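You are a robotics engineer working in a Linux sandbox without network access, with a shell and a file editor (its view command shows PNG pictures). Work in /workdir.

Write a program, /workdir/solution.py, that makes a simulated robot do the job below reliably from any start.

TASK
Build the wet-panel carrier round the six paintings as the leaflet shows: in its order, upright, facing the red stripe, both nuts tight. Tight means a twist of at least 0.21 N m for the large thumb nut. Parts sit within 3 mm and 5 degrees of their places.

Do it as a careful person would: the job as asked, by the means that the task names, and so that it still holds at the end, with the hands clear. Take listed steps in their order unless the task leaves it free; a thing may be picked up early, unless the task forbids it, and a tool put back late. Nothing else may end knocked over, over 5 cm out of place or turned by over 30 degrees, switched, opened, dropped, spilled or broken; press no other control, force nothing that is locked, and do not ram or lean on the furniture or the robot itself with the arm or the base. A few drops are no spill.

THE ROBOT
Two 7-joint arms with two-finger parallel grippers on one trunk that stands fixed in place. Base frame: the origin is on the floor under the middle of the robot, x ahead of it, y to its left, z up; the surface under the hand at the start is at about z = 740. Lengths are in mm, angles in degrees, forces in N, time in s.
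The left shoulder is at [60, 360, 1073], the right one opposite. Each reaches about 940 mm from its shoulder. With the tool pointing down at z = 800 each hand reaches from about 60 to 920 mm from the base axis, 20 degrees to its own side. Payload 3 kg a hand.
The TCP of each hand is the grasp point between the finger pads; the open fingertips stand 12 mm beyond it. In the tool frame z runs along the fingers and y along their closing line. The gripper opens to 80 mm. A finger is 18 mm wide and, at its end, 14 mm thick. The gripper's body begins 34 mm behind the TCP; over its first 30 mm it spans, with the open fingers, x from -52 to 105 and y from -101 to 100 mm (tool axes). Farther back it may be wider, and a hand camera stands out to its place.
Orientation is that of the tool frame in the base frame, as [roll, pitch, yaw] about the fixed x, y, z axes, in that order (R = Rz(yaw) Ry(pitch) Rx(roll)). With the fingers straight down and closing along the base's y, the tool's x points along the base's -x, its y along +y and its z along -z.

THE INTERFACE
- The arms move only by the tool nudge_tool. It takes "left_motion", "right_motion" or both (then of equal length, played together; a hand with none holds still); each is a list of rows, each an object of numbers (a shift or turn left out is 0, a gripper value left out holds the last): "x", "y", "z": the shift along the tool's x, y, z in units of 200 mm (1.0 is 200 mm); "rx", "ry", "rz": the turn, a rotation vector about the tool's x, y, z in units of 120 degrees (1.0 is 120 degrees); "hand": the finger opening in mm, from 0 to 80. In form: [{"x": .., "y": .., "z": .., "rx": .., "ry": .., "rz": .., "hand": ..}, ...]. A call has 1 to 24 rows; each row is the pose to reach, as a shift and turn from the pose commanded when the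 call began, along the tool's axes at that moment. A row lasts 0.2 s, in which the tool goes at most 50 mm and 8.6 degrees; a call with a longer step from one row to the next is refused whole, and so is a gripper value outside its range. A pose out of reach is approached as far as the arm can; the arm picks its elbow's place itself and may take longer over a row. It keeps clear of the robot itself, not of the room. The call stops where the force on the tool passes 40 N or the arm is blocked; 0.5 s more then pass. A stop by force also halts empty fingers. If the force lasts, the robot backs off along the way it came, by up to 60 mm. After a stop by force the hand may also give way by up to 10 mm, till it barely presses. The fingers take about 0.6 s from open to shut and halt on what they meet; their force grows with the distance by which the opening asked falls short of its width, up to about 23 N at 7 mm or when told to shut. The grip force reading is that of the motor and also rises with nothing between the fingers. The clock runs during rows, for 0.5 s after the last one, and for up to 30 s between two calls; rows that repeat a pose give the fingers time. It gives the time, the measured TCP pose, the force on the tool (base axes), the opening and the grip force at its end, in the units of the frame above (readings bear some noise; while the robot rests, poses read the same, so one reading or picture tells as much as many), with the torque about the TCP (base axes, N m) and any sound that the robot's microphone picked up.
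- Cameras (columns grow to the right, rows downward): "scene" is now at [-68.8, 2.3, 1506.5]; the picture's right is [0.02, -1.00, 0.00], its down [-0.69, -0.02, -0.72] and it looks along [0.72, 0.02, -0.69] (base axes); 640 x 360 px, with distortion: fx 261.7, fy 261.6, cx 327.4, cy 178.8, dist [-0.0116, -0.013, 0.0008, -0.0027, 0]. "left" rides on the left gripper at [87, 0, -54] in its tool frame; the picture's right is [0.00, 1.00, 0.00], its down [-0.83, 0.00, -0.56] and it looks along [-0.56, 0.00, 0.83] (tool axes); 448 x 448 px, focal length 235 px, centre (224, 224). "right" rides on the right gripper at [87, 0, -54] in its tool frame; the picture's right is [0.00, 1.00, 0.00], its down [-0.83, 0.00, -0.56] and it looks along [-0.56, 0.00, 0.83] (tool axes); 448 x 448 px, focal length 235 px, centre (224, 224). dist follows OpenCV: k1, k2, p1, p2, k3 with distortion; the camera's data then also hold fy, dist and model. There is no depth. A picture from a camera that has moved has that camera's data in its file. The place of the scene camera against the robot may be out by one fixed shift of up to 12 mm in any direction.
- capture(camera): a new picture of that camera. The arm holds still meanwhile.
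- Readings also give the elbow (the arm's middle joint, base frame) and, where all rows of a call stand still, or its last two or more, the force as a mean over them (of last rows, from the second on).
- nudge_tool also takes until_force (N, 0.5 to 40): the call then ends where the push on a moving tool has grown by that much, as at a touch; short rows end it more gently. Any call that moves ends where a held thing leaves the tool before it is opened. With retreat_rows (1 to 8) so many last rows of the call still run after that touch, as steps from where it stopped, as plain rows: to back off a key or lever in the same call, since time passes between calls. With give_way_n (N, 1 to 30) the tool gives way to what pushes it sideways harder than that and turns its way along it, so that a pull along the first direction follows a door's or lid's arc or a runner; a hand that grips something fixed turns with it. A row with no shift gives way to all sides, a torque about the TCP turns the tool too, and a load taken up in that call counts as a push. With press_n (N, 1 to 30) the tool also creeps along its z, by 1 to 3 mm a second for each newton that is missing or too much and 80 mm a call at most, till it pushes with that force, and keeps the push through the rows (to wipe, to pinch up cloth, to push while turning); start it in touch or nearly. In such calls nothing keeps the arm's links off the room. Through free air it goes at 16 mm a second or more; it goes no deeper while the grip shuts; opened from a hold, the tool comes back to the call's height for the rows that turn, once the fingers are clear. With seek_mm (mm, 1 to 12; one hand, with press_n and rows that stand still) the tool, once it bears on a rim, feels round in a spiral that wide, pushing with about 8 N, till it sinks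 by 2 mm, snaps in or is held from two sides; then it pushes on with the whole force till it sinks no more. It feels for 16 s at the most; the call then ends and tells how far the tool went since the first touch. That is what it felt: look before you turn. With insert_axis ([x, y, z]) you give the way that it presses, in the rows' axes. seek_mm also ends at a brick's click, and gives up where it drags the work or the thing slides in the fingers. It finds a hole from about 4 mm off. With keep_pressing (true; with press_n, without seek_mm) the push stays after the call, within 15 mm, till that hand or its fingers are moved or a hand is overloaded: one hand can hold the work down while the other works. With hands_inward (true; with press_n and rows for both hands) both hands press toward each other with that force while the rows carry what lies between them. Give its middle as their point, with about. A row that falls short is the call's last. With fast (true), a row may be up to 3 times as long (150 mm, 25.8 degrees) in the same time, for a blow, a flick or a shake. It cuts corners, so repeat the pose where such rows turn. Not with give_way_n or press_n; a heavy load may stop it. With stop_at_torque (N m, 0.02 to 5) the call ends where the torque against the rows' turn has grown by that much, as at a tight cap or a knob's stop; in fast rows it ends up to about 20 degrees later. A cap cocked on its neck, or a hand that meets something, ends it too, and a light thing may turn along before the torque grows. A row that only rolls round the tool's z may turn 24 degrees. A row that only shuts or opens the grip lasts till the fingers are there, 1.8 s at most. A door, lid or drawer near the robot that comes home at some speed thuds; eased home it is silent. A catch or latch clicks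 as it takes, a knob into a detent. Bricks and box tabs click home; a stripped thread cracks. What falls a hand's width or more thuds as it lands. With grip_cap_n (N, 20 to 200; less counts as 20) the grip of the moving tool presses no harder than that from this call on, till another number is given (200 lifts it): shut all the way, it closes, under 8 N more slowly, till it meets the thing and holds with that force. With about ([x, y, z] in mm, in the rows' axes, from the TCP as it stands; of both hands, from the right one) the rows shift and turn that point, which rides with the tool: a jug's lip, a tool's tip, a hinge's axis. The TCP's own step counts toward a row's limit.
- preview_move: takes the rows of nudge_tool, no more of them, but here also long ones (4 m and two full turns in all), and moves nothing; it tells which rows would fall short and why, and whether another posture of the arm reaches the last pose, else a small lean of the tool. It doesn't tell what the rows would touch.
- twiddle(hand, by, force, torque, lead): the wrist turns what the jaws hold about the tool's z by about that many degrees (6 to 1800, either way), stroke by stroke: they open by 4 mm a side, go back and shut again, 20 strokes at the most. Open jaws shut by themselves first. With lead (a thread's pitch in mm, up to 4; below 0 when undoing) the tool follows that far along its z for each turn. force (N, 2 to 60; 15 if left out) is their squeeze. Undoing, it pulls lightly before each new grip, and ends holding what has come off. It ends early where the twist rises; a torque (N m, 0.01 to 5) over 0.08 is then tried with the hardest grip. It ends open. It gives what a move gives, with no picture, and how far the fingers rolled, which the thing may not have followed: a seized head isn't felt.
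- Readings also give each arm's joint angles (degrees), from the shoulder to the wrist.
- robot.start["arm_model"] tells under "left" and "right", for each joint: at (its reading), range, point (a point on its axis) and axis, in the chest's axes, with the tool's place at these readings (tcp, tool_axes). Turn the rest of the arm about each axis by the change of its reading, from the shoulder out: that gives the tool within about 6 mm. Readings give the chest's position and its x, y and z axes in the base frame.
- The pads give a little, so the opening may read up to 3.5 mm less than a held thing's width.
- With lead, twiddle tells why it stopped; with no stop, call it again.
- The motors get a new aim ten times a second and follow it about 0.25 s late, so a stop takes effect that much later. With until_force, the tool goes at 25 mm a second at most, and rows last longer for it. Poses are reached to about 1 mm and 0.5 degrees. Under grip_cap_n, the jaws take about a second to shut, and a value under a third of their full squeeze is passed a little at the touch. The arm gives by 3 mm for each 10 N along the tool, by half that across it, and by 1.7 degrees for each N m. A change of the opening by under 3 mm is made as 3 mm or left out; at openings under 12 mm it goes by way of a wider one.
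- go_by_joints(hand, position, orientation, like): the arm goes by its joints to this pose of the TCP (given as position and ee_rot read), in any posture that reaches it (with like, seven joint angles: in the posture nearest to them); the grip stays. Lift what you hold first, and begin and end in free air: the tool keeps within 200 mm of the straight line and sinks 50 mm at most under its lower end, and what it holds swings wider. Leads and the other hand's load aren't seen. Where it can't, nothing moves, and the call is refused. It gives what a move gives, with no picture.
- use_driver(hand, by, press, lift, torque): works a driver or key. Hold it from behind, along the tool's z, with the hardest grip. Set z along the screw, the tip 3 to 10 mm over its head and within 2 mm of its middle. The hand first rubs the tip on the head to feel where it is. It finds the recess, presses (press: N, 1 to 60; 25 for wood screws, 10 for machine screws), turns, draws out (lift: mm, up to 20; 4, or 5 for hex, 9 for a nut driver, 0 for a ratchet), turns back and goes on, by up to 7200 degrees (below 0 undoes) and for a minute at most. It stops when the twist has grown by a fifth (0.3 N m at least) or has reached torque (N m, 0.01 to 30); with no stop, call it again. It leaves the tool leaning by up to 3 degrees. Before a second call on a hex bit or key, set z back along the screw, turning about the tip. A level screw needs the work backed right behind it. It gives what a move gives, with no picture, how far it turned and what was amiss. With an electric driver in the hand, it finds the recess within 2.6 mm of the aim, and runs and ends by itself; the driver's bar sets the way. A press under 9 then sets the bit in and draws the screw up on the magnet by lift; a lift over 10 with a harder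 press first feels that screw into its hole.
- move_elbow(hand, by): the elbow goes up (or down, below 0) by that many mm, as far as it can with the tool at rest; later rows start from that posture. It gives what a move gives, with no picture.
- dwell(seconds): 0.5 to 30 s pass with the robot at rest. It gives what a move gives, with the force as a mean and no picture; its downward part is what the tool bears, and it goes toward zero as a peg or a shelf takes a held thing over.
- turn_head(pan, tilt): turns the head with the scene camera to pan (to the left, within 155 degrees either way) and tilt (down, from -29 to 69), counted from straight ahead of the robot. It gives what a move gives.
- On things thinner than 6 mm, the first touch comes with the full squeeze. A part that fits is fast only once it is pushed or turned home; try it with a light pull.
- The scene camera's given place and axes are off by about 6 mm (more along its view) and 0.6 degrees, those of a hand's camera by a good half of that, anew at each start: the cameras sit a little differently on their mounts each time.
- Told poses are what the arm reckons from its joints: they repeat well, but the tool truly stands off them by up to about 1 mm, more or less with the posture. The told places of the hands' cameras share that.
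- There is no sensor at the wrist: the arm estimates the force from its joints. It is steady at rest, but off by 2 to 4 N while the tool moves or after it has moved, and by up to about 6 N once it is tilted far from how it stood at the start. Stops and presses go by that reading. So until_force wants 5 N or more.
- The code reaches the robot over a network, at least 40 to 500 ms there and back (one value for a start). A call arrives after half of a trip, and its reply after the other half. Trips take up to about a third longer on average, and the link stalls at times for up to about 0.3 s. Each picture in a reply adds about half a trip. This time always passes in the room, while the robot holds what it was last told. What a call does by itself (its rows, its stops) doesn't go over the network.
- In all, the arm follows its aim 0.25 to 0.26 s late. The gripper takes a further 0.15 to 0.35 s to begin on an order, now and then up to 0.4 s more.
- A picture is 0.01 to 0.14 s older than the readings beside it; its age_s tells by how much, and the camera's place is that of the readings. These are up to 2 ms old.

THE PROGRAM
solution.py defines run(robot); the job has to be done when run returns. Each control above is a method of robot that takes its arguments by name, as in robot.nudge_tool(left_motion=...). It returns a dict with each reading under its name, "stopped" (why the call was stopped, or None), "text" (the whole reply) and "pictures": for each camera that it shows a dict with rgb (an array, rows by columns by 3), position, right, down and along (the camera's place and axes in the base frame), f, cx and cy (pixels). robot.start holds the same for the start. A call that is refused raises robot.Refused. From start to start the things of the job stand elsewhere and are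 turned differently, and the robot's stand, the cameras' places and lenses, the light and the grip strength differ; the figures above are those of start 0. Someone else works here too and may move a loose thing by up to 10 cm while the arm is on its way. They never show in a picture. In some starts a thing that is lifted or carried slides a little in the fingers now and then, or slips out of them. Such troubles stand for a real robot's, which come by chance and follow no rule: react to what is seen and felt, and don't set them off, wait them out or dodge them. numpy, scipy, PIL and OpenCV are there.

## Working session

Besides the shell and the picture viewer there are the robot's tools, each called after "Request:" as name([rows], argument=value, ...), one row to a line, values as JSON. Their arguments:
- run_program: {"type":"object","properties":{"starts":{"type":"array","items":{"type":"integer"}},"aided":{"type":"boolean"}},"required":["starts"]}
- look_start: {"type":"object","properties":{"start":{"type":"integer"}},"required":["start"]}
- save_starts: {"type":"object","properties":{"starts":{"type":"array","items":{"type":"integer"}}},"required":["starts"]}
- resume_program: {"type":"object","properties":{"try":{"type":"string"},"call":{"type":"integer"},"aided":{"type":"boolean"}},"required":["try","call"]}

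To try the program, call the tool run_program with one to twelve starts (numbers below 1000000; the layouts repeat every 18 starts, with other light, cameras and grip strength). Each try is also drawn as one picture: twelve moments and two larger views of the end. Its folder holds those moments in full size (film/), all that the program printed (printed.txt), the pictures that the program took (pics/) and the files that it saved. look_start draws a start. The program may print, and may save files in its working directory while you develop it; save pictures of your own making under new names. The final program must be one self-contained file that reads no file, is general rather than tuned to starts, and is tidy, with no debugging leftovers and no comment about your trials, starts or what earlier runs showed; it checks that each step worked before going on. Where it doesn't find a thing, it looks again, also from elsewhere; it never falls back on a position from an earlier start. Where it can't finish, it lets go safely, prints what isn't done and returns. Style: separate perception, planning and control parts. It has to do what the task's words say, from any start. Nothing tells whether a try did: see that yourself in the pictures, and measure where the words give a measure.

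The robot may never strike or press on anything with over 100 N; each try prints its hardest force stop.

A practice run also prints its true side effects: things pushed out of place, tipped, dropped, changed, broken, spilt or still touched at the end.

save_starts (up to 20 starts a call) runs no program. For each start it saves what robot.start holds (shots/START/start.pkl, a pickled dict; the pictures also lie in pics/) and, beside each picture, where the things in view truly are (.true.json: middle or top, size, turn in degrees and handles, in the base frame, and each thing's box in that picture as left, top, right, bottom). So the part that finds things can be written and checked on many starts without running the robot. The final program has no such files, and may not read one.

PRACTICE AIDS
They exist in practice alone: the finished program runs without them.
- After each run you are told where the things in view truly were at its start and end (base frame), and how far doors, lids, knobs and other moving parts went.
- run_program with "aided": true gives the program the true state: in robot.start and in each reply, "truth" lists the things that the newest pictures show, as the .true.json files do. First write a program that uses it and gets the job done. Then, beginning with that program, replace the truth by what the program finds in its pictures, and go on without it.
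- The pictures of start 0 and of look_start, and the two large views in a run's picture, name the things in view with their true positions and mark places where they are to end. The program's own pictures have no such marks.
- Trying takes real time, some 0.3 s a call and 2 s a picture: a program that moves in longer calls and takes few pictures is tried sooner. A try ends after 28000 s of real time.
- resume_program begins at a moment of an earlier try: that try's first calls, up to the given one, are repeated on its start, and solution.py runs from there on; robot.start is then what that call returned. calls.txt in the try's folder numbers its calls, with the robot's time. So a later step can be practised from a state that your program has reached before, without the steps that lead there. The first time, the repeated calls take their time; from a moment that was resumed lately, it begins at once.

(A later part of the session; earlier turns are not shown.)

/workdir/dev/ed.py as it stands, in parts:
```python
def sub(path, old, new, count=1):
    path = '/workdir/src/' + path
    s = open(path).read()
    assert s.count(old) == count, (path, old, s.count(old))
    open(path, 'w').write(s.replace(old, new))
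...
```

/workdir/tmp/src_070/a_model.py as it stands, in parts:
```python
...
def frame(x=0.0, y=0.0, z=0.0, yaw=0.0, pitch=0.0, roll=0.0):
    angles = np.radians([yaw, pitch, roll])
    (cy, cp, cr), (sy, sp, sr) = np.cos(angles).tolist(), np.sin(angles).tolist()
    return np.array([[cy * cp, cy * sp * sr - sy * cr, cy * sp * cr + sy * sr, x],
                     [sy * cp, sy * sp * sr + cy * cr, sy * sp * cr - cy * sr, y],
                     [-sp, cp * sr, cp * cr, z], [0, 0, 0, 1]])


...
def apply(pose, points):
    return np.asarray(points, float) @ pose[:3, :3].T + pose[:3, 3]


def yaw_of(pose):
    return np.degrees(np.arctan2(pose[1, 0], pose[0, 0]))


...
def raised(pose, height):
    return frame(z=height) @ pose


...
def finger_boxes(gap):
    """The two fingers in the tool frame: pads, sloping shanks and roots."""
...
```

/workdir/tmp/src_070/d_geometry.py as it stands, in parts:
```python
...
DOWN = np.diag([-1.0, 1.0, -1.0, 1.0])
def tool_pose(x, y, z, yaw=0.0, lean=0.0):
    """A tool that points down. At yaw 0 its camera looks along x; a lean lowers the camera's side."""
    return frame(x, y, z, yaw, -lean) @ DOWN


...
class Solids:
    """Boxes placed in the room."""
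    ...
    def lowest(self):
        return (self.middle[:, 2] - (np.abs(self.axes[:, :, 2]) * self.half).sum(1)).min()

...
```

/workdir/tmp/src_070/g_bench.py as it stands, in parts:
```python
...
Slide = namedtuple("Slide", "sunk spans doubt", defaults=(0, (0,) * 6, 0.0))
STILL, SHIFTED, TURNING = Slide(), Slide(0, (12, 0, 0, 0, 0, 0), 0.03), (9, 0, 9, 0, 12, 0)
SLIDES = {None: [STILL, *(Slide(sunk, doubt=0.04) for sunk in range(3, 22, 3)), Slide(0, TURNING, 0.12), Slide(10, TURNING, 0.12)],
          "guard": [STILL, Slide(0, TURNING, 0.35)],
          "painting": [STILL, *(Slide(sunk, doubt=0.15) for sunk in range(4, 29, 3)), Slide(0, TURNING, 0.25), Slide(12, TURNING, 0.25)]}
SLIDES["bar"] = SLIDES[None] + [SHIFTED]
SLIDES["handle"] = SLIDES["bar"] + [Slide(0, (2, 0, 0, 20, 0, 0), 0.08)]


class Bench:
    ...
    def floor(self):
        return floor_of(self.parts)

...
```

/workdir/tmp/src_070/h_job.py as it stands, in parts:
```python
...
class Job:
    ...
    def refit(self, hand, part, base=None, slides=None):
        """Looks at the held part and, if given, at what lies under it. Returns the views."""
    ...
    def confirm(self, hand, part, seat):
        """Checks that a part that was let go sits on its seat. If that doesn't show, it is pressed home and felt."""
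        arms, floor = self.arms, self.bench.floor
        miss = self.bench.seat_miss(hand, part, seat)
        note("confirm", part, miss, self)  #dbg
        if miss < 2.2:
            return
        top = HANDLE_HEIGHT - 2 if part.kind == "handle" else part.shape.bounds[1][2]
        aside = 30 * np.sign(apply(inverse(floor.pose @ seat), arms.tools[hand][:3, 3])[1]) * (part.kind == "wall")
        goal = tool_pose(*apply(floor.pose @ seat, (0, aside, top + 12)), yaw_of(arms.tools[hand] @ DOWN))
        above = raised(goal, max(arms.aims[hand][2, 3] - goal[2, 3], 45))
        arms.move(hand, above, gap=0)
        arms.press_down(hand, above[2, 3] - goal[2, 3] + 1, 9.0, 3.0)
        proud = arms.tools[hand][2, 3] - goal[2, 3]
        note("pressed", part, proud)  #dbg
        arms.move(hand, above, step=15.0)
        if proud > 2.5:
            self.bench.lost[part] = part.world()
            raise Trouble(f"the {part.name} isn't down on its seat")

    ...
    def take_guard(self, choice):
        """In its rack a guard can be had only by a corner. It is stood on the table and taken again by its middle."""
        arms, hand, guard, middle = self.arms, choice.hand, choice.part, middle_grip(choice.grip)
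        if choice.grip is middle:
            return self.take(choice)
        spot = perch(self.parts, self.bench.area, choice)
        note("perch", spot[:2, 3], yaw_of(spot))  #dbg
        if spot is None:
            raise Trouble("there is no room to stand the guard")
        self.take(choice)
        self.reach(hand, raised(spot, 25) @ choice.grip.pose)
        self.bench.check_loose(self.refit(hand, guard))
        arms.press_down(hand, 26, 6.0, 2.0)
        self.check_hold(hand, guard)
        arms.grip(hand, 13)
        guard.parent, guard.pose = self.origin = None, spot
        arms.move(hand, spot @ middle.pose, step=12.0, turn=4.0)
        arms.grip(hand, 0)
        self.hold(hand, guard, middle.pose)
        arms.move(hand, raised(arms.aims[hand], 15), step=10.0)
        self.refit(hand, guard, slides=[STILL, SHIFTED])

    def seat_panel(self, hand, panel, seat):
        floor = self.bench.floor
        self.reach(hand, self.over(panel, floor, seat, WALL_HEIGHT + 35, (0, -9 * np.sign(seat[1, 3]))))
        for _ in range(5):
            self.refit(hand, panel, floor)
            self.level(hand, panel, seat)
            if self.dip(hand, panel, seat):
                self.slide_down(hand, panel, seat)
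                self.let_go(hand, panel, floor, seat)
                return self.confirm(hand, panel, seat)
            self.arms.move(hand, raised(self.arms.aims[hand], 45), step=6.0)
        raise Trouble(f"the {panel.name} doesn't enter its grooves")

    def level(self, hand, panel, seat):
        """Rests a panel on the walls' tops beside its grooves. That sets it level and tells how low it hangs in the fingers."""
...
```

```bash
cd /workdir; cat dev/y.py | head -120; ls runs | tail -20; cat dev/mk.sh dev/n.sh dev/r.sh
```

```text
# ---- notes for the whole job
job_run = run
HELDS = []
def true_of(part, tools=None, n=1):
    T = [t for s in SHOTS[-n:] for t in s[2].get('truth') or []]
    if not T: return ''
    W = part.world(tools); lo, hi = part.shape.bounds; c = apply(W, (lo + hi) / 2)
    word = {'nut': 'nut', 'rack': 'slotted', 'stand': 'mortised'}.get(part.kind, part.kind)
    C = [t for t in T if word in t['name']]
    if not C: return 'T none'
    t = min(C, key=lambda t: np.linalg.norm(np.array(t['centre']) - c))
    return 'T d%s yaw %.1f tilt %s' % (np.round(np.array(t['centre']) - c, 1), wrap(t['yaw'] - yaw_of(W), 180), t['tilt'])
def note(tag, *a):
    r = lambda x, n=2: np.round(x, n)
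    if tag == 'survey':
        log('N survey', a[0], ' '.join('%s %s' % (d[0], r(max([x[0] for x in d[1]], default=0))) if d[0] not in ('colours', 'details', 'follow', 'site', 'fallen', 'twins') else str([r(x) if not isinstance(x, str) else x for x in d[1:]]) if d[0] in ('details', 'follow') else '' for d in DEBUG)); DEBUG.clear()
        log('N   ', [(p.name, *r([*p.pose[:2, 3], yaw_of(p.pose)], 0).astype(int).tolist()) for p in a[1].parts if p.parent is None], [to_twist(c.pose) for c in a[1].arms.cameras.values()])
    elif tag == 'sight':
        p, before, V, b = a; log('N sight', p.name, 'base', r(p.base.shift_since(before[0])[[0, 1, 5]], 1), 'own', r(p.shift_since(before[1]), 1) if p is not p.base else '', r(support(V, b.parts, p)), true_of(p))
    elif tag == 'loose':
        if a[1] < .45: log('N loose', a[0].name, r(a[1]))
    elif tag == 'held':
        p, g, ans, b = a; k = int(np.argmax([x[0] for x in ans])); keep = p.pose; p.pose = ans[k][2]
        HELDS.append((len(SHOTS) - 1, p.kind, g, [(q.kind, q.pose, b.parts.index(q.parent) if isinstance(q.parent, Part) else q.parent, q.name) for q in b.parts], {n: c.pose for n, c in b.arms.cameras.items()})); pickle.dump(HELDS, open('helds.pkl', 'wb'))
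        log('N held' if k or ans[0][0] < .5 else 'N hold', p.name, 'k', k, r([ans[0][0], ans[k][0]]), r(to_twist(p.pose @ inverse(g))[[0, 2, 4]], 1), true_of(p, b.arms.tools)); p.pose = keep
    elif tag == 'over':
        p, base, before, V, b = a; log('N over', p.name, r(p.shift_since(before[0]), 1), r(support(V, b.parts, p)[0]), 'base', r(base.shift_since(before[1])[[0, 1, 5]], 1), true_of(p, b.arms.tools))
    elif tag == 'floor':
        f, pose, sh = a; d = f.shift_since(pose)[[0, 1, 5]]
        if sh < .55 or np.abs(d).max() > 1.5: log('N floor', r(d, 1), r(sh), true_of(f))
    elif tag == 'seat':
        log('N seat', a[0].name, [(float(r(s)), r(to_twist(inverse(a[1]) @ P)[[2, 4]], 1).tolist()) for s, P in a[2]])
    elif tag == 'confirm':
        log('N confirm', a[0].name, r(a[1], 1), true_of(a[0]))
    elif tag == 'plan':
        log('N plan', None if a[0] is None else [(c.part.name, r([*(c.goal - c.part.pose)[:2, 3], wrap(yaw_of(c.goal) - yaw_of(c.part.pose))], 0).astype(int).tolist()) for c in a[0]]); DEBUG.clear()
    elif tag == 'choice':
        c, j = a; log('N == choice', c.part.name, c.hand, r(c.cost, 1), c.grip and (c.grip.end, c.grip.cost), 'call', j.arms.robot.n); dump(j.arms, j.parts, 'c%d' % j.arms.robot.n); pickle.dump(j.bench.area, open('area.pkl', 'wb')); pickle.dump(j.bench.front, open('front.pkl', 'wb'))
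    elif tag == 'fallen':
        p, found, V, b = a; G = [d[1] for d in DEBUG if d[0] == 'fallen'][-1:] or [[]]; tw = [r(d[1]) for d in DEBUG if d[0] == 'twins'][-1:]; DEBUG[:] = [d for d in DEBUG if d[0] not in ('fallen', 'twins')]
        log('N fallen', p.name, found, 'views', len(V), p.parent and p.parent.kind, r(middle_of(p), 0), 'tilt %.0f' % tilt_of(p.world()), [(round(g.gain), float(r(g.share))) for g in G[0][:2]], tw, true_of(p, n=len(V)))
    elif tag == 'rescue':
        p, plan, j = a; dump(j.arms, j.parts, 'c%d' % j.arms.robot.n); pickle.dump(j.bench.front, open('front.pkl', 'wb'))
        log('N == rescue', 'call', j.arms.robot.n, type(plan).__name__, plan and (plan.part.name if isinstance(plan, Chore) else (plan.hand, desc(plan.spot)) if isinstance(plan, Carry) else (plan.hand, len(plan.poses), r(apply(plan.poses[-1] @ inverse(plan.poses[0]), middle_of(p)), 0), r(yaw_of(plan.poses[-1] @ inverse(plan.poses[0])), 0))))
    elif tag == 'level':
        log('N level', a[0].name, r(a[1], 1))
    elif tag == 'nutfit':
        n, V, b = a; log('N nutfit', r(n.pose[2, 3], 1), r(support(V, b.parts, n)), true_of(n))
    elif tag == 'stroke':
        log('N stroke', a[0], a[1][2])
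    elif tag == 'trouble':
        import traceback; log('N !!!! trouble', a[0], [f.name for f in traceback.extract_tb(a[0].__traceback__)][1:])
    else: log('N', tag, *[x.name if isinstance(x, Part) else r(x, 1) if isinstance(x, (float, np.ndarray)) else x for x in a])
def run(robot):
    try: job_run(Spy(robot))
    finally: save_shots()
064_start205
064_start206
064_start207
065_start200
066_start3
067_start3
068_start3
069_start196
070_start208
070_start209
070_start210
070_start211
070_start212
070_start213
070_start214
070_start215
070_start216
070_start217
070_start218
070_start220
#!/bin/bash
cd /workdir; cat src/[a-z]_*.py dev/x.py "$@" > solution.py; python -m py_compile solution.py
#!/bin/bash
# notes of run $1 (start $2), optional grep pattern $3
f=$(ls -d /workdir/runs/$(printf %03d $1)_start$2* | tail -1)
grep '^N' $f/log.txt | sed -e 's/^N //' -e 's/  */ /g' -e 's/np.float64//g' -e 's/\[ /[/g' -e 's/ \]/]/g' | grep -E "${3:-.}"
#!/bin/bash
# short report of run $1: per start, key notes
for f in /workdir/runs/$(printf %03d $1)_start*; do echo "--- $(basename $f): $(tail -n 1 $f/printed.txt)"; grep '^N' $f/log.txt | sed -e 's/^N //' -e 's/  */ /g' -e 's/np.float64//g' -e 's/\[ /[/g' -e 's/ \]/]/g' | grep -E "${2:-trouble|plan}" | cut -c1-${3:-220}; done
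```

```bash
cd /workdir; cat dev/t143.py; ls runs/070_start209 | head -40; cat dev/e73.py; cat dev/cont.py
```

```text
from fall import *
R='/workdir/runs/070_start209'; C=list(cases([R])); c=C[0]
V,cams=load_shots(R); views=[v for v in V if v.tag in c['tags']]
sc=load_state(f"{R}/c352.pkl",cams); p=[q for q in sc if q.kind=='guard' and q.parent is None][0]; last=p.pose
follow_up(views,[q for q in sc if q is not p]); DEBUG.clear()
spots=[last[:2,3]]+sorted(map(np.array,Bench.TILES),key=lambda tile:np.linalg.norm(tile-last[:2,3]))
print(find_fallen(views,sc,p,last,spots,230)); G=[d[1] for d in DEBUG if d[0]=='fallen'][-1]
for g in G[:8]: print('%.0f %.2f'%g[:2],middle_of(Part('guard',g.pose,g.parent)),'%.0f'%tilt_of(g.pose))
ph=p.pose; p.parent=None; p.pose=frame(555,-82,740,-90); bv=best_views(views,middle_of(p)); refine(bv,sc,{p:sliding(p)}); print(p.pose[:3,3],support(bv,sc,p),evidence(bv,sc,p),weigh(bv,sc,p)[:2])
ims=[overlay(v,sc,[p],scale=1) for v in bv[:3]]; p.pose=ph; ims+=[overlay(v,sc,[p],scale=1) for v in best_views(views,middle_of(p))[:3]]
mosaic(ims,'../tmp/m1.png',3,['']*6)
area.pkl
c109.pkl
c137.pkl
c168.pkl
c218.pkl
c352.pkl
calls.txt
film
film.png
front.pkl
helds.pkl
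log.txt
pics
printed.txt
shots.pkl
solution.py
def test(robot):
    job = resumed(robot, '/workdir/runs/064_start196/c586.pkl')
    nut = loose(job.parts)[0]; job.bench.lost[nut] = raised(nut.world(), 100)
    job.run(); print(job.undone())
# continue the job from a dumped state: STATE is set by the file that follows
def resumed(robot, path, area=None):
    job = Job(robot); job.bench.parts = load(job.arms, path); job.prepared = True
    import os
    f = os.path.dirname(path) + '/area.pkl'
    job.bench.area = pickle.load(open(f, 'rb')) if os.path.exists(f) else np.array(area, float)
    f = os.path.dirname(path) + '/front.pkl'
    job.bench.front = pickle.load(open(f, 'rb')) if os.path.exists(f) else job.bench.area[0][0] - 17
    for rack in of_kind(job.parts, 'rack'): job.homes[rack] = rack.pose
    return job
def run(robot): run_test(robot)
```

```bash
cd /workdir; for f in runs/06[1-9]_start* runs/070_start*; do grep -A1 -h '^N perch' $f/log.txt >/dev/null; grep '^N' $f/log.txt | sed -e 's/^N //' -e 's/  */ /g' -e 's/np.float64//g' -e 's/\[ /[/g' -e 's/ \]/]/g' | awk -v f=$(basename $f) '/^perch/{n=0;on=1} on&&/^hol?d|^held/{n++; if(n==3){print f, $0; on=0}}'; done | cut -c1-150 | awk '{print}' | sed -e 's/guard //' | head -90
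```

```text
063_start187 held k 1 [0.91 0.92] [-0.4 -0.1 0.] T d[0.3 0.4 -0.1] yaw -0.1 tilt 0
063_start187 held k 1 [0.73 0.87] [-1.1 -0.4 -0.] T d[-0.7 -0.7 0.7] yaw -0.3 tilt 0
063_start189 hold k 0 [0.99 0.99] [0. -0. 0.] T d[-0.2 0.4 0.6] yaw 0.3 tilt 0
063_start189 held k 1 [0.67 0.79] [-0.8 -0.3 -0.] T d[-0. -0.1 -0.6] yaw -0.2 tilt 0
063_start190 hold k 0 [0.93 0.93] [-0.1 0. -0.] T d[-0.2 -0.4 0.4] yaw -0.4 tilt 0
063_start190 hold k 0 [0.68 0.68] [-0. 0. -0.] T d[0.1 0.3 0.2] yaw -0.7 tilt 0
063_start191 held k 1 [0.7 0.78] [-0.8 -0.3 -0.] T d[-0.2 0.9 -0.1] yaw -0.3 tilt 0
063_start191 hold k 0 [0.9 0.9] [0.1 0. -0.] T d[-0.3 0.6 0.4] yaw 0.5 tilt 0
063_start192 hold k 0 [0.53 0.53] [-0. -0. 0.] T d[0.4 -3.5 1.3] yaw 0.8 tilt 0
063_start192 hold k 0 [0.94 0.94] [-0.1 -0. 0.] T d[0.5 0.5 -0.2] yaw 0.3 tilt 0
063_start193 held k 1 [0.88 0.91] [1.1 0.4 0.] T d[-0.3 -0.5 0.3] yaw 0.4 tilt 0
063_start193 held k 1 [0.87 0.91] [-0.8 -0.3 0.] T d[-0.6 -0. -0.2] yaw -0.4 tilt 0
063_start194 held k 1 [0.65 0.74] [-0.3 -0.1 -0.] T d[-1. 0.6 0.3] yaw 0.5 tilt 0
063_start194 held k 1 [0.82 0.86] [1. 0.4 -0.] T d[0.6 0.8 0.2] yaw 0.1 tilt 0
063_start195 hold k 0 [0.67 0.67] [-0. 0. -0.] T d[-0.2 0.4 0.] yaw 0.5 tilt 0
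063_start195 hold k 0 [0.69 0.69] [-0. -0. 0.] T d[-0. 3.1 -0.3] yaw 0.2 tilt 0
063_start196 hold k 0 [0.8 0.8] [0.1 0. -0.] T d[0.7 0.4 -0.] yaw -0.3 tilt 0
063_start196 hold k 0 [0.65 0.65] [0. 0. -0.] T d[-0.5 -0.4 -0.1] yaw 0.2 tilt 0
063_start197 held k 1 [0.64 0.66] [-0.3 -0.1 -0.] T d[-0.3 0.4 0.3] yaw 0.8 tilt 0
063_start197 held k 1 [0.59 0.68] [-0.5 -0.1 -0.] T d[-0.2 -0. 0.1] yaw 0.2 tilt 0
063_start198 hold k 0 [0.84 0.84] [-0. 0. -0.] T d[0.6 1.3 0.1] yaw 0.3 tilt 0
063_start198 held k 1 [0.93 0.94] [0.3 0.1 0.] T d[0.3 -0.1 0.1] yaw -0.2 tilt 0
064_start188 held k 1 [0.77 0.94] [-0.7 -0.3 0.] T d[-0.8 0.3 -0.6] yaw 0.0 tilt 0
064_start188 hold k 0 [0.63 0.63] [-0. 0. -0.] T d[0.2 -0.1 -0.2] yaw 0.3 tilt 0
064_start192 hold k 0 [0.59 0.59] [0. -0. 0.] T d[-0. -0.6 -0.4] yaw 0.6 tilt 0
064_start192 held k 1 [0.84 0.91] [1.2 0.4 0.] T d[-0.5 0.7 0.1] yaw 0.5 tilt 0
064_start196 hold k 0 [0.67 0.67] [-0.1 0. -0.] T d[0.2 0.7 0.1] yaw -0.4 tilt 0
064_start196 held k 1 [0.56 0.61] [-1.2 -0.4 0.] T d[-0.9 -1.2 -0.5] yaw 0.3 tilt 0
064_start199 hold k 0 [0.89 0.89] [0.1 0. -0.] T d[0.8 -0.2 0.4] yaw 0.3 tilt 0
064_start199 held k 1 [0.79 0.84] [-0.7 -0.3 -0.] T d[0.3 -0.6 0.3] yaw -0.1 tilt 0
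064_start201 hold k 0 [0.88 0.88] [-0.1 -0. 0.] T d[0.1 0.4 0.5] yaw 0.2 tilt 0
064_start201 held k 1 [0.89 0.92] [-0.3 -0.1 0.] T d[0.1 -0.1 -0.3] yaw 0.3 tilt 0
064_start202 held k 1 [0.78 0.85] [-0.4 -0.1 0.] T d[-0.1 0.5 0.3] yaw 0.2 tilt 0
064_start202 held k 1 [0.9 0.92] [-0.7 -0.3 0.] T d[-0.3 0.5 0.4] yaw -0.4 tilt 0
064_start203 held k 1 [0.81 0.82] [-3.8 -1.4 -0.] T d[-0.3 -2.8 0.] yaw 0.2 tilt 0
064_start203 held k 1 [0.86 0.9] [-1.2 -0.4 -0.] T d[-0.2 0.4 0.6] yaw -0.4 tilt 0
064_start204 held k 1 [0.89 0.94] [1.1 0.4 0.] T d[0.1 0.1 0.4] yaw -0.3 tilt 0
064_start204 held k 1 [0.62 0.65] [-0.7 -0.3 0.] T d[0.4 -0.5 0.2] yaw -0.3 tilt 0
064_start205 held k 1 [0.63 0.68] [-1.5 -0.5 0.] T d[-0.3 0.3 -0.3] yaw -0.0 tilt 0
064_start206 held k 1 [0.87 0.93] [1.2 0.4 0.] T d[0.2 0.1 -0.1] yaw -0.1 tilt 0
064_start206 hold k 0 [0.88 0.88] [-0.1 0. -0.] T d[-0.4 1. 0.2] yaw -0.3 tilt 0
064_start207 hold k 0 [0.93 0.93] [-0. -0. 0.] T d[-0.4 -0.3 0.6] yaw 0.4 tilt 0
064_start207 held k 1 [0.84 0.88] [-0.8 -0.3 0.] T d[-0.5 0.2 -0.4] yaw -0.0 tilt 0
070_start208 held k 1 [0.92 0.95] [-1.1 -0.4 0.] T d[-0.1 0.4 -1.] yaw -0.4 tilt 0
070_start208 hold k 0 [0.89 0.89] [-0. 0. -0.] T d[0.6 0.5 0.3] yaw -0.3 tilt 0
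070_start209 hold k 0 [0.81 0.81] [-0.1 0. 0.] T d[0.7 0.6 0.1] yaw -0.6 tilt 0
070_start209 held k 1 [0.34 0.49] [12.1 4.4 0.] T d[-0.4 -13.1 -0.7] yaw 0.3 tilt 0
070_start210 hold k 0 [0.87 0.87] [0.1 0. -0.] T d[0.1 -0.3 -0.4] yaw -0.0 tilt 0
070_start210 held k 1 [0.71 0.77] [-0.7 -0.2 -0.] T d[0.2 -0.5 0.3] yaw -0.1 tilt 0
070_start211 held k 1 [0.84 0.91] [-0.4 -0.1 0.] T d[-0. -0.1 0.] yaw -0.4 tilt 0
070_start211 hold k 0 [0.93 0.93] [0. 0. -0.] T d[-0.3 0.2 -0.] yaw -0.3 tilt 0
070_start212 hold k 0 [0.71 0.71] [0. 0. -0.] T d[0.2 -1.9 -0.8] yaw -0.5 tilt 0
070_start212 held k 1 [0.58 0.65] [0.4 0.1 -0.] T d[-0.4 -0.6 0.1] yaw 0.2 tilt 0
070_start213 held k 1 [0.83 0.9] [-0.7 -0.3 -0.] T d[-0.7 0.4 0.] yaw -0.4 tilt 0
070_start213 hold k 0 [0.94 0.94] [-0. -0. 0.] T d[-0.2 -0.2 -0.1] yaw 0.5 tilt 0
070_start214 held k 1 [0.71 0.78] [0.7 0.3 0.] T d[-1. 0.4 0.6] yaw -0.1 tilt 0
070_start214 hold k 0 [0.83 0.83] [0. 0. -0.] T d[0.6 -0.4 0.5] yaw -0.5 tilt 0
070_start215 held k 1 [0.54 0.56] [0.3 0.1 0.] T d[0.3 0.5 0.2] yaw -0.4 tilt 0
070_start215 hold k 0 [0.82 0.82] [-0. 0. -0.] T d[0.6 1.4 -0.1] yaw 0.1 tilt 0
070_start216 hold k 0 [0.93 0.93] [-0. -0. 0.] T d[0.2 0.2 -0.3] yaw -0.5 tilt 0
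070_start216 held k 1 [0.82 0.95] [0.8 0.3 -0.] T d[0.2 -1.2 0.1] yaw -0.1 tilt 0
070_start217 held k 1 [0.75 0.89] [-0.7 -0.3 -0.] T d[-0.5 -1. -0.5] yaw -0.7 tilt 0
070_start217 hold k 0 [0.86 0.86] [-0.1 -0. 0.] T d[0.2 -0.8 0.3] yaw -0.2 tilt 0
070_start218 hold k 0 [0.91 0.91] [0.1 0. -0.] T d[-0.2 1.5 -0.3] yaw 0.5 tilt 0
070_start218 hold k 0 [0.96 0.96] [-0. 0. -0.] T d[-0.1 -0.6 -0.1] yaw -0.3 tilt 0
070_start220 held k 1 [0.52 0.76] [1.2 0.4 -0.] T d[0.5 -0.1 -0.3] yaw -0.1 tilt 0
070_start220 hold k 0 [0.87 0.87] [-0. -0. 0.] T d[-0. -0.1 -0.7] yaw 0.4 tilt 0
```

```bash
cd /workdir/dev; python - <<'EOF'
from ed import *
sub('g_bench.py', '''SLIDES["handle"] = SLIDES["bar"] + [Slide(0, (2, 0, 0, 20, 0, 0), 0.08)]
''', '''SLIDES["handle"] = SLIDES["bar"] + [Slide(0, (2, 0, 0, 20, 0, 0), 0.08)]
REGRIPPED = [STILL, Slide(0, (2, 0, 0, 0, 0, 0), 0.03), SHIFTED._replace(doubt=0.25)]
''')
sub('h_job.py', 'self.refit(hand, guard, slides=[STILL, SHIFTED])', 'self.refit(hand, guard, slides=REGRIPPED)')
sub('h_job.py', '''        for _ in range(5):
            self.refit(hand, panel, floor)
            self.level(hand, panel, seat)''', '''        for attempt in range(5):
            self.refit(hand, panel, floor, SLIDES[panel.kind] + [SHIFTED] * (attempt % 2))
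            self.level(hand, panel, seat)''')
sub('h_job.py', '''        goal = tool_pose(*apply(floor.pose @ seat, (0, aside, top + 12)), yaw_of(arms.tools[hand] @ DOWN))
''', '''        goal = frame(*apply(floor.pose @ seat, (0, aside, top)) - arms.aims[hand][:3, 3]) @ arms.aims[hand]
        goal = raised(goal, goal[2, 3] - Solids([(goal, finger_boxes(0))]).lowest())
''')
EOF
cd ..; sed -n 1,343p src/a_model.py
```

```text
"""Builds the wet-panel carrier round its six paintings, as the leaflet shows.

Parts of the program:
  models      the shapes of the parts and of the hand
  perception  finds the parts in pictures and fits their poses to the edges seen
  planning    reach, clearance and the choice of grips and of the place to work at
  control     arm and gripper moves
  the job     the leaflet's steps, each one checked before the next begins

Lengths are in mm and angles in degrees, unless a name or a comment says otherwise.
"""
import copy
import heapq
import itertools
from collections import Counter, namedtuple

import cv2
import numpy as np
from scipy.ndimage import gaussian_filter1d
from scipy.optimize import linear_sum_assignment
from scipy.spatial import cKDTree
from scipy.spatial.transform import Rotation

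# =====================================================================================
# Models
# =====================================================================================

X, Y, Z = np.eye(3)
HANDS = ("left", "right")
TABLE = 740.0


def unit(v):
    return v / np.linalg.norm(v, axis=-1, keepdims=True)


def wrap(angle, period=360.0):
    return (angle + period / 2) % period - period / 2


def frame(x=0.0, y=0.0, z=0.0, yaw=0.0, pitch=0.0, roll=0.0):
    angles = np.radians([yaw, pitch, roll])
    (cy, cp, cr), (sy, sp, sr) = np.cos(angles).tolist(), np.sin(angles).tolist()
    return np.array([[cy * cp, cy * sp * sr - sy * cr, cy * sp * cr + sy * sr, x],
                     [sy * cp, sy * sp * sr + cy * cr, sy * sp * cr - cy * sr, y],
                     [-sp, cp * sr, cp * cr, z], [0, 0, 0, 1]])


def from_twist(twist):
    """Pose from a shift and a rotation vector (degrees)."""
    pose = np.eye(4)
    pose[:3, :3] = Rotation.from_rotvec(twist[3:], degrees=True).as_matrix()
    pose[:3, 3] = twist[:3]
    return pose


def to_twist(pose):
    return np.r_[pose[:3, 3], Rotation.from_matrix(pose[:3, :3]).as_rotvec(degrees=True)]


def inverse(pose):
    back = np.eye(4)
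    back[:3, :3] = pose[:3, :3].T
    back[:3, 3] = -pose[:3, :3].T @ pose[:3, 3]
    return back


def apply(pose, points):
    return np.asarray(points, float) @ pose[:3, :3].T + pose[:3, 3]


def yaw_of(pose):
    return np.degrees(np.arctan2(pose[1, 0], pose[0, 0]))


def tilt_of(pose):
    """Angle between a part's own upward axis and the vertical."""
    return np.degrees(np.arccos(np.clip(pose[2, 2], -1, 1)))


def upright(pose):
    return frame(*pose[:3, 3], yaw_of(pose))


def raised(pose, height):
    return frame(z=height) @ pose


class Shape:
    """A part as solid boxes, which hide things, and short pieces of edge, which show in pictures.

    A piece has a middle, a direction, a length, the way to its darker side if that is
    known, and a radius if it is the axis of a round bar, of which the outline shows.
    """

    PIECE = 11.0

    def __init__(self):
        self.boxes = np.zeros((0, 2, 3))
        self.pieces = np.zeros((0, 11))
        self.outer = None

    def solid(self, low, high):
        self.boxes = np.concatenate([self.boxes, [np.sort([low, high], axis=0)]])
        return self

    def edge(self, start, end, dark=(0, 0, 0), radius=0.0):
        start, end = np.array(start, float), np.array(end, float)
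        length = np.linalg.norm(end - start)
        count = int(np.ceil(length / self.PIECE))
        rows = [np.r_[start + (end - start) * (i + 0.5) / count, (end - start) / length, length / count, dark, radius]
                for i in range(count)]
        self.pieces = np.vstack([self.pieces, rows])
        return self

    def outline(self, corners, dark_inside=False):
        corners = np.array(corners, float)
        for start, end in zip(corners, np.roll(corners, -1, axis=0)):
            self.edge(start, end, unit(corners.mean(0) - (start + end) / 2) * dark_inside)
        return self

    def rectangle(self, x0, x1, y0, y1, z, dark_inside=False):
        return self.outline([(x0, y0, z), (x1, y0, z), (x1, y1, z), (x0, y1, z)], dark_inside)

    def circle(self, x, y, z, radius, count, dark_inside=False):
        angles = np.arange(count) * 2 * np.pi / count
        reach = radius * (1 + 1 / np.cos(np.pi / count)) / 2
        return self.outline([(x + reach * np.cos(a), y + reach * np.sin(a), z) for a in angles], dark_inside)

    def block(self, x0, x1, y0, y1, z0, z1):
        self.solid((x0, y0, z0), (x1, y1, z1))
        self.rectangle(x0, x1, y0, y1, z0).rectangle(x0, x1, y0, y1, z1)
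        for x, y in itertools.product((x0, x1), (y0, y1)):
            self.edge((x, y, z0), (x, y, z1))
        return self

    def round_bar(self, start, end, radius):
        return self.edge(start, end, radius=radius).edge(start, end, radius=-radius)

    def within(self, *boxes):
        """Sets the boxes that a hand has to keep clear of, where they differ from the solid ones."""
        self.outer = np.array(boxes, float)
        return self

    @property
    def hull(self):
        return self.boxes if self.outer is None else self.outer

    @property
    def bounds(self):
        return self.boxes[:, 0].min(0), self.boxes[:, 1].max(0)


# Each part has its origin in the middle of the face that it stands on. The floor's stripe and the
# painted side of a panel look along -y, the grooves of a wall along +x.
FLOOR_TOP = 15.0
ROD_X, ROD_TOP = 101.0, 153.0
WALL_X = 77.6
WALL_HEIGHT, TENON = 108.0, 9.0
GROOVE_Y = 63.0 - 18.0 * np.arange(8)
GROOVE_WIDTH, GROOVE_MOUTH, GROOVE_DEPTH = 4.9, 6.2, 6.0
PAINTING_HEIGHT, GUARD_HEIGHT = 100.0, 36.0
BAR_HEIGHT, BAR_PAD, PLATE_HEIGHT, HANDLE_HEIGHT, NUT_HEIGHT = 12.0, 4.0, 5.0, 55.0, 14.0
GRIP_RADIUS, GRIP_HEIGHT, NUT_COLLAR = 6.2, 46.5, 4.0
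BAR_SEAT, HANDLE_SEAT, NUT_SEAT, THREAD_START = 119.0, 131.0, 136.0, 143.0
STAND_HEIGHT = 16.0
SLOT_Y, SLOT_FLOOR = (-80.0, -40.0, 20.0, 80.0), 5.0


def floor_shape():
    shape = Shape().block(-116, 116, -83, 83, 0, FLOOR_TOP)
    for side in (-1, 1):
        shape.rectangle(side * WALL_X - 4.35, side * WALL_X + 4.35, -50.3, 50.3, FLOOR_TOP, dark_inside=True)
        shape.solid((side * ROD_X - 2.1, -2.1, FLOOR_TOP), (side * ROD_X + 2.1, 2.1, ROD_TOP))
        shape.round_bar((side * ROD_X, 0, FLOOR_TOP), (side * ROD_X, 0, ROD_TOP - 2), 3.0)
    shape.edge((-60, -74, FLOOR_TOP), (60, -74, FLOOR_TOP), dark=-Y)
    return shape.within(shape.boxes[0], *[((x - 5, -5, 0), (x + 5, 5, ROD_TOP)) for x in (-ROD_X, ROD_X)])


def wall_shape():
    root = 8 - GROOVE_DEPTH
    shape = Shape().solid((-8, -76, 0), (root, 76, WALL_HEIGHT)).block(-4, 4, -50, 50, -TENON, 0)
    limits = np.r_[-76, np.sort(np.r_[GROOVE_Y - GROOVE_WIDTH / 2, GROOVE_Y + GROOVE_WIDTH / 2]), 76]
    for z in (0, WALL_HEIGHT):
        shape.edge((-8, -76, z), (-8, 76, z)).edge((-8, -76, z), (8, -76, z)).edge((-8, 76, z), (8, 76, z))
    for y in (-76, 76):
        shape.edge((-8, y, 0), (-8, y, WALL_HEIGHT))
    for y0, y1 in limits.reshape(-1, 2):
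        shape.solid((root, y0, 0), (8, y1, WALL_HEIGHT))
        shape.edge((8, y0, 0), (8, y1, 0)).edge((8, y0, WALL_HEIGHT), (8, y1, WALL_HEIGHT))
        for y, outward in ((y0, -Y), (y1, Y)):
            shape.edge((8, y, 0), (8, y, WALL_HEIGHT))
            if abs(y) < 76:
                lip = y - outward[1] * (GROOVE_MOUTH - GROOVE_WIDTH) / 2
                shape.edge((root, lip, WALL_HEIGHT), (8, lip, WALL_HEIGHT), dark=outward)
    for y in GROOVE_Y:
        shape.edge((root, y - GROOVE_WIDTH / 2, WALL_HEIGHT), (root, y + GROOVE_WIDTH / 2, WALL_HEIGHT), dark=X)
    return shape.within(((-8, -76, 0), (8, 76, WALL_HEIGHT)), ((-4, -50, -TENON), (4, 50, 0)))


def stand_shape():
    return Shape().block(-22, 22, -65, 65, 0, STAND_HEIGHT).rectangle(-4.35, 4.35, -50.3, 50.3, STAND_HEIGHT, dark_inside=True)


def rack_shape():
    shape = Shape().block(-60, 60, -95, 95, 0, 20)
    for y, side in itertools.product(SLOT_Y, (-1, 1)):
        shape.edge((-60, y + side * 2.35, 20), (60, y + side * 2.35, 20), dark=-side * Y)
    return shape


def bar_shape():
    shape = Shape().block(-116, 116, -24, 24, BAR_PAD, BAR_HEIGHT).solid((-60, -18, 0), (60, 18, BAR_PAD))
    for side in (-1, 1):
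        shape.circle(side * ROD_X, 0, BAR_HEIGHT, 3.8, 8)
    return shape


def handle_shape():
    """Little but the plate's ends tells where the handle lies along its length, so they count several times."""
    shape = Shape().solid((-116, -13, 0), (116, 13, PLATE_HEIGHT)).rectangle(-116, 116, -13, 13, PLATE_HEIGHT)
    axis = GRIP_HEIGHT
    shape.round_bar((-34, 0, axis), (34, 0, axis), GRIP_RADIUS).solid((-50, -4.9, axis - 4.9), (50, 4.9, axis + 4.9))
    for side in (-1, 1):
        shape.edge((-116, side * 13, 0), (116, side * 13, 0)).circle(side * ROD_X, 0, PLATE_HEIGHT, 3.8, 8)
        for _ in range(3):
            shape.edge((side * 116, -13, PLATE_HEIGHT), (side * 116, 13, PLATE_HEIGHT))
        shape.solid((side * 44, -6, PLATE_HEIGHT), (side * 57, 6, axis))
    return shape.within(shape.boxes[0], ((-57, -7, 0), (57, 7, HANDLE_HEIGHT)))


def nut_shape():
    """A knurled disc on a collar."""
    shape = Shape().solid((-5, -5, 0), (5, 5, NUT_COLLAR))
    for x, y in ((12.8, 5.3), (9.8, 9.8), (5.3, 12.8)):
        shape.solid((-x, -y, NUT_COLLAR), (x, y, NUT_HEIGHT))
    shape.circle(0, 0, NUT_HEIGHT, 3.2, 8, dark_inside=True).circle(0, 0, NUT_HEIGHT, 13.0, 16).circle(0, 0, 4.8, 13.8, 16)
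    shape.circle(0, 0, 0, 3.2, 8, dark_inside=True).circle(0, 0, 0, 6.8, 10).circle(0, 0, NUT_COLLAR, 6.8, 10)
    return shape.round_bar((0, 0, 5), (0, 0, NUT_HEIGHT - 1), 14.0).within(((-14, -14, 0), (14, 14, NUT_HEIGHT)))


def leaflet_shape():
    sheet, shape = frame(0, -97, 0, roll=-30), Shape()
    for x0, x1, low, high in ((-210, 210, 8, 305), (93, 190, 18, 85)):
        shape.outline(apply(sheet, [(x0, 0, low), (x1, 0, low), (x1, 0, high), (x0, 0, high)]))
    for height in (100, 188):
        shape.edge(*apply(sheet, [(-200, 0, height), (200, 0, height)]))
    steps = apply(sheet, np.linspace(0, 310, 9)[:, None] * Z)
    for lower, upper in zip(steps, steps[1:]):
        shape.solid((-208, upper[1] + 2, lower[2]), (208, 97, upper[2] - 6))
    return shape.within(*[((-214, lower[1], lower[2]), (214, 97, upper[2])) for lower, upper in zip(steps, steps[1:])])


PANELS, LONG, SMALL = ("guard", "painting"), ("bar", "handle"), ("nut", "handle", "bar")
SHAPES = {
    "leaflet": leaflet_shape(),
    "floor": floor_shape(),
    "wall": wall_shape(),
    "guard": Shape().block(-75, 75, -2, 2, 0, GUARD_HEIGHT),
    "painting": Shape().block(-75, 75, -2, 2, 0, PAINTING_HEIGHT),
    "bar": bar_shape(),
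    "handle": handle_shape(),
    "nut": nut_shape(),
    "stand": stand_shape(),
    "rack": rack_shape(),
}

# The flat parts: the frame of the middle, with y across the faces, the half width, half thickness and half height.
SLABS = {"painting": (frame(z=50), 75, 2, 50), "guard": (frame(z=18), 75, 2, 18), "wall": (frame(z=54, yaw=90), 76, 8, 54)}

# The hand camera in the tool frame: picture's right, picture's down, line of sight, place.
CAMERA_MOUNT = np.array([[0, -0.8274, -0.5616, 86.6], [1, 0, 0, 0], [0, -0.5616, 0.8274, -53.6], [0, 0, 0, 1]])


def finger_boxes(gap):
    """The two fingers in the tool frame: pads, sloping shanks and roots."""
    boxes = []
    for side in (-1, 1):
        for half, inner, outer, top, bottom in ((9.2, 0, 14.5, -8, 12), (10, 4, 21, -16, -6), (11, 8, 28, -25, -14), (13, 8, 38, -46, -23)):
            boxes.append(np.sort([(-half, side * (gap / 2 + inner), top), (half, side * (gap / 2 + outer), bottom)], 0))
    return np.array(boxes)


# Palm (lower and upper), wrist, camera (lower and upper), the camera's strut and the block on the far side from it.
PALM_BOXES = np.array([[(-21, -102, -60), (21, 102, -34)], [(-31, -102, -112), (31, 102, -60)],
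                       [(-48, -66, -215), (48, 66, -104)], [(74, -16, -60), (105, 16, -46)], [(74, -16, -86), (113, 16, -60)],
                       [(25, -8, -102), (90, 8, -62)], [(-52, -18, -60), (-28, 18, -43)]], float)


class Posed:
    """Something whose pose can be fitted by twists about its own axes, or about the pads if it is held."""

    held = False

    def shift(self, twist):
        if self.held:
            self.pose = pads(self.pose) @ from_twist(twist) @ inverse(pads(self.pose)) @ self.pose
        else:
            self.pose = self.pose @ from_twist(twist)

    def shift_since(self, pose):
        return to_twist(inverse(pads(pose)) @ self.pose @ inverse(pose) @ pads(pose) if self.held else inverse(pose) @ self.pose)


def pads(pose):
    """The tool's frame, turned about the closing line till its z points to the foot of a part held at this pose."""
    return frame(pitch=np.degrees(np.arctan2(-pose[0, 2], -pose[2, 2])))


class Part(Posed):
    """A thing on the table: its pose counts from its parent, which is another part, a hand's name or None."""

    def __init__(self, kind, pose, parent=None, name=None):
        self.kind, self.shape, self.pose, self.parent = kind, SHAPES[kind], pose, parent
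        self.name = name or kind

    def __deepcopy__(self, memo):
        return Part(self.kind, self.pose, copy.deepcopy(self.parent, memo), self.name)

    def world(self, tools=None):
        """Pose in the base frame; tools gives the poses of the hands by name."""
        if self.parent is None:
            return self.pose
        if isinstance(self.parent, Part):
            return self.parent.world(tools) @ self.pose
        return tools[self.parent] @ self.pose

    @property
    def held(self):
        return self.parent in HANDS

    @property
    def holder(self):
        """The name of the hand that carries the part, or None."""
        return self.parent.holder if isinstance(self.parent, Part) else self.parent

    @property
    def base(self):
        """The part that stands on the table and bears this one."""
        return self.parent.base if isinstance(self.parent, Part) else self

    def rides_on(self, other):
        return self is other or (isinstance(self.parent, Part) and self.parent.rides_on(other))
```

```bash
cd /workdir/dev; cat fall.py; cat t70.py; time python t143.py
```

```text
"""regression cases for find_fallen, from the dev logs"""
from h import *
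import re, time
def cases(runs):
    for R in runs:
        L=open(R+'/log.txt').read().split('\n'); caps=[]; dumps=[(i,l.split()[2]) for i,l in enumerate(L) if l.startswith('=== dump')]
        tool={}; lost=None; seen=[]
        for i,l in enumerate(L):
            m=re.match(r'  #(\d+) capture',l)
            if m: caps.append(m.group(1))
            m=re.match(r'  #\d+ (?:nudge|go_by) (\w) .*?\[([-\d.]+), ([-\d.]+), ([-\d.]+)\] \[([-\d.]+), ([-\d.]+), ([-\d.]+)\] F',l)
            if m: v=[float(x) for x in m.groups()[1:]]; last=frame(*v[:3],*v[:2:-1])
            if l.startswith('N !!!! trouble') and ('stopped on its way' in l or 'let fall' in l or 'slipped' in l or 'beside' in l): lost=(last,len(caps)-1)
            m=re.match(r'N fallen (.*?) (True|False) views (\d+) \S+ \[(.*?)\]',l)
            if m:
                n=int(m.group(3)); mid=np.array([float(x) for x in m.group(4).split()])
                prev=[d for k,d in dumps if k<i]; 
                if not prev: continue
                yield dict(run=R,name=m.group(1),tags=caps[-n:],state=prev[-1],mid=mid,lost=lost,line=i)
                lost=None
def true_thing(views,sc,p):
    word=p.kind; T=list({(t['name'],tuple(t['centre'])):t for v in views for t in v.truth or [] if word in t['name']}.values())
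    for q in sc:
        if q.kind==p.kind and q is not p and len(T)>1:
            d=[np.linalg.norm(middle_of(q)-t['centre']) for t in T]
            if min(d)<12: T.pop(int(np.argmin(d)))
    return T[0] if len(T)==1 else None
_cache={}
def setup(c):
    if c['run'] not in _cache: _cache.clear(); _cache[c['run']]=load_shots(c['run'])
    V,cams=_cache[c['run']]; views=[v for v in V if v.tag in c['tags']]
    sc=load_state(f"{c['run']}/{c['state']}.pkl",cams); C=[p for p in sc if p.name==c['name']]
    if c['lost']:
        H=pickle.load(open(c['run']+'/helds.pkl','rb')); H=[h for h in H if h[0]<=c['lost'][1]][-1]
        k=next(i for i,q in enumerate(H[3]) if q[2] in HANDS); p=sc[k]; expected=c['lost'][0]@H[3][k][1]
    else:
        p=min(C,key=lambda p:(p.parent is not None,np.linalg.norm(middle_of(p)-c['mid']))); expected=p.world()
    return views,sc,p,expected
def judge(c):
    views,sc,p,expected=setup(c); t0=time.time()
    if len(views)>6: follow_up(views,[q for q in sc if q is not p])
    else:
        for b in bases_of(sc):
            if b is not p and np.linalg.norm(middle_of(b)-c['mid'])<230: refind(views,sc,b)
    t=true_thing(views,sc,p); DEBUG.clear()
    if len(views)>6 and not c['lost']: return
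    if t is None: return print(c['run'][-12:],c['tags'][-1],c['name'],'no truth')
    if len(views)>6:
        spots=[expected[:2,3]]+sorted(map(np.array,Bench.TILES),key=lambda tile:np.linalg.norm(tile-expected[:2,3]))
        if not c['lost']: return
        ok=find_fallen(views,sc,p,expected,spots,230)
    else:
        if np.linalg.norm(c['mid']-t['centre'])>60: return
        ok=find_fallen(views,sc,p,expected,[c['mid'][:2]],140)
    G=[d[1] for d in DEBUG if d[0]=='fallen'][-1]; d=np.linalg.norm(middle_of(p)-t['centre']); tilt=tilt_of(p.world())
    far=lambda g:np.linalg.norm(middle_of(Part(p.kind,g.pose,g.parent))-t['centre'])
    good=[g for g in G if far(g)<7]; bad=[g for g in G if far(g)>25]
    print(c['run'][-12:],c['tags'][-1],len(views),c['name'],'OK ' if ok and d<6 else 'BAD' if ok else 'NONE','d%.0f'%d,'true t%d z%d'%(t['tilt'],t['centre'][2]),p.parent and p.parent.kind,
          'right',good and '%.0f %.2f'%good[0][:2],'wrong',bad and '%.0f %.2f'%bad[0][:2],'%.0fs'%(time.time()-t0),flush=True)
if __name__=='__main__':
    runs=sorted(os.path.dirname(f) for f in glob.glob('/workdir/runs/0[5-9]*/log.txt') if 'N fallen' in open(f).read())
    if len(sys.argv)>3: runs=[r for r in runs if re.search(sys.argv[3],r)]
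    C=list(cases(runs)); C=[c for c in C if (len(c['tags'])>6)==(sys.argv[1]=='wide')]
    if sys.argv[1]!='wide':
        first={}
        for c in C: first.setdefault((c['run'],c['name'],tuple(np.round(c['mid']/15))),c)
        C=list(first.values())
    k=int(sys.argv[2]); R=sorted({c['run'] for c in C})
    for c in C:
        if k<0 or R.index(c['run'])%2==k: judge(c)
from h import *
import time
for r in sys.argv[1:]:
    V,cams=load_shots('/workdir/runs/'+r); t=time.time(); DEBUG.clear()
    parts,doubts=first_scene(V[:12])
    T=truth_scene(int(r.split('start')[1])); worst=0
    for q in T:
        d=min([np.linalg.norm((p.world()-q.pose)[:2,3]) for p in parts if p.kind==q.kind],default=999); worst=max(worst,d)
    print(r,doubts,'worst %.1f'%worst,'%.0fs'%(time.time()-t),' '.join('%s %.2f'%(d[0][:3],max([a[0] for a in d[1]],default=0)) for d in DEBUG if d[0] not in('colours','details')),[np.round(d[1:],2) for d in DEBUG if d[0]=='details'],flush=True)
True
52 0.75 [ 717.62 -373.85  740.51] 90
52 0.74 [ 717.85 -373.99  739.84] 89
24 0.61 [643.65 316.6  740.26] 87
24 0.61 [642.87 317.56 741.46] 97
23 0.61 [643.61 316.65 740.25] 87
23 0.59 [398.19  82.32 757.31] 1
21 0.60 [639.89 321.34 740.55] 94
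21 0.66 [533.52 339.72 753.04] 55
[555.04 -80.85 740.  ] (np.float64(0.5470488868598239), np.float64(115.26448577574688)) 10.84613150043779 (np.float64(10.846131500438048), np.float64(0.5470488868598239))
real	1m44.273s
user	1m44.237s
sys	0m0.195s
```

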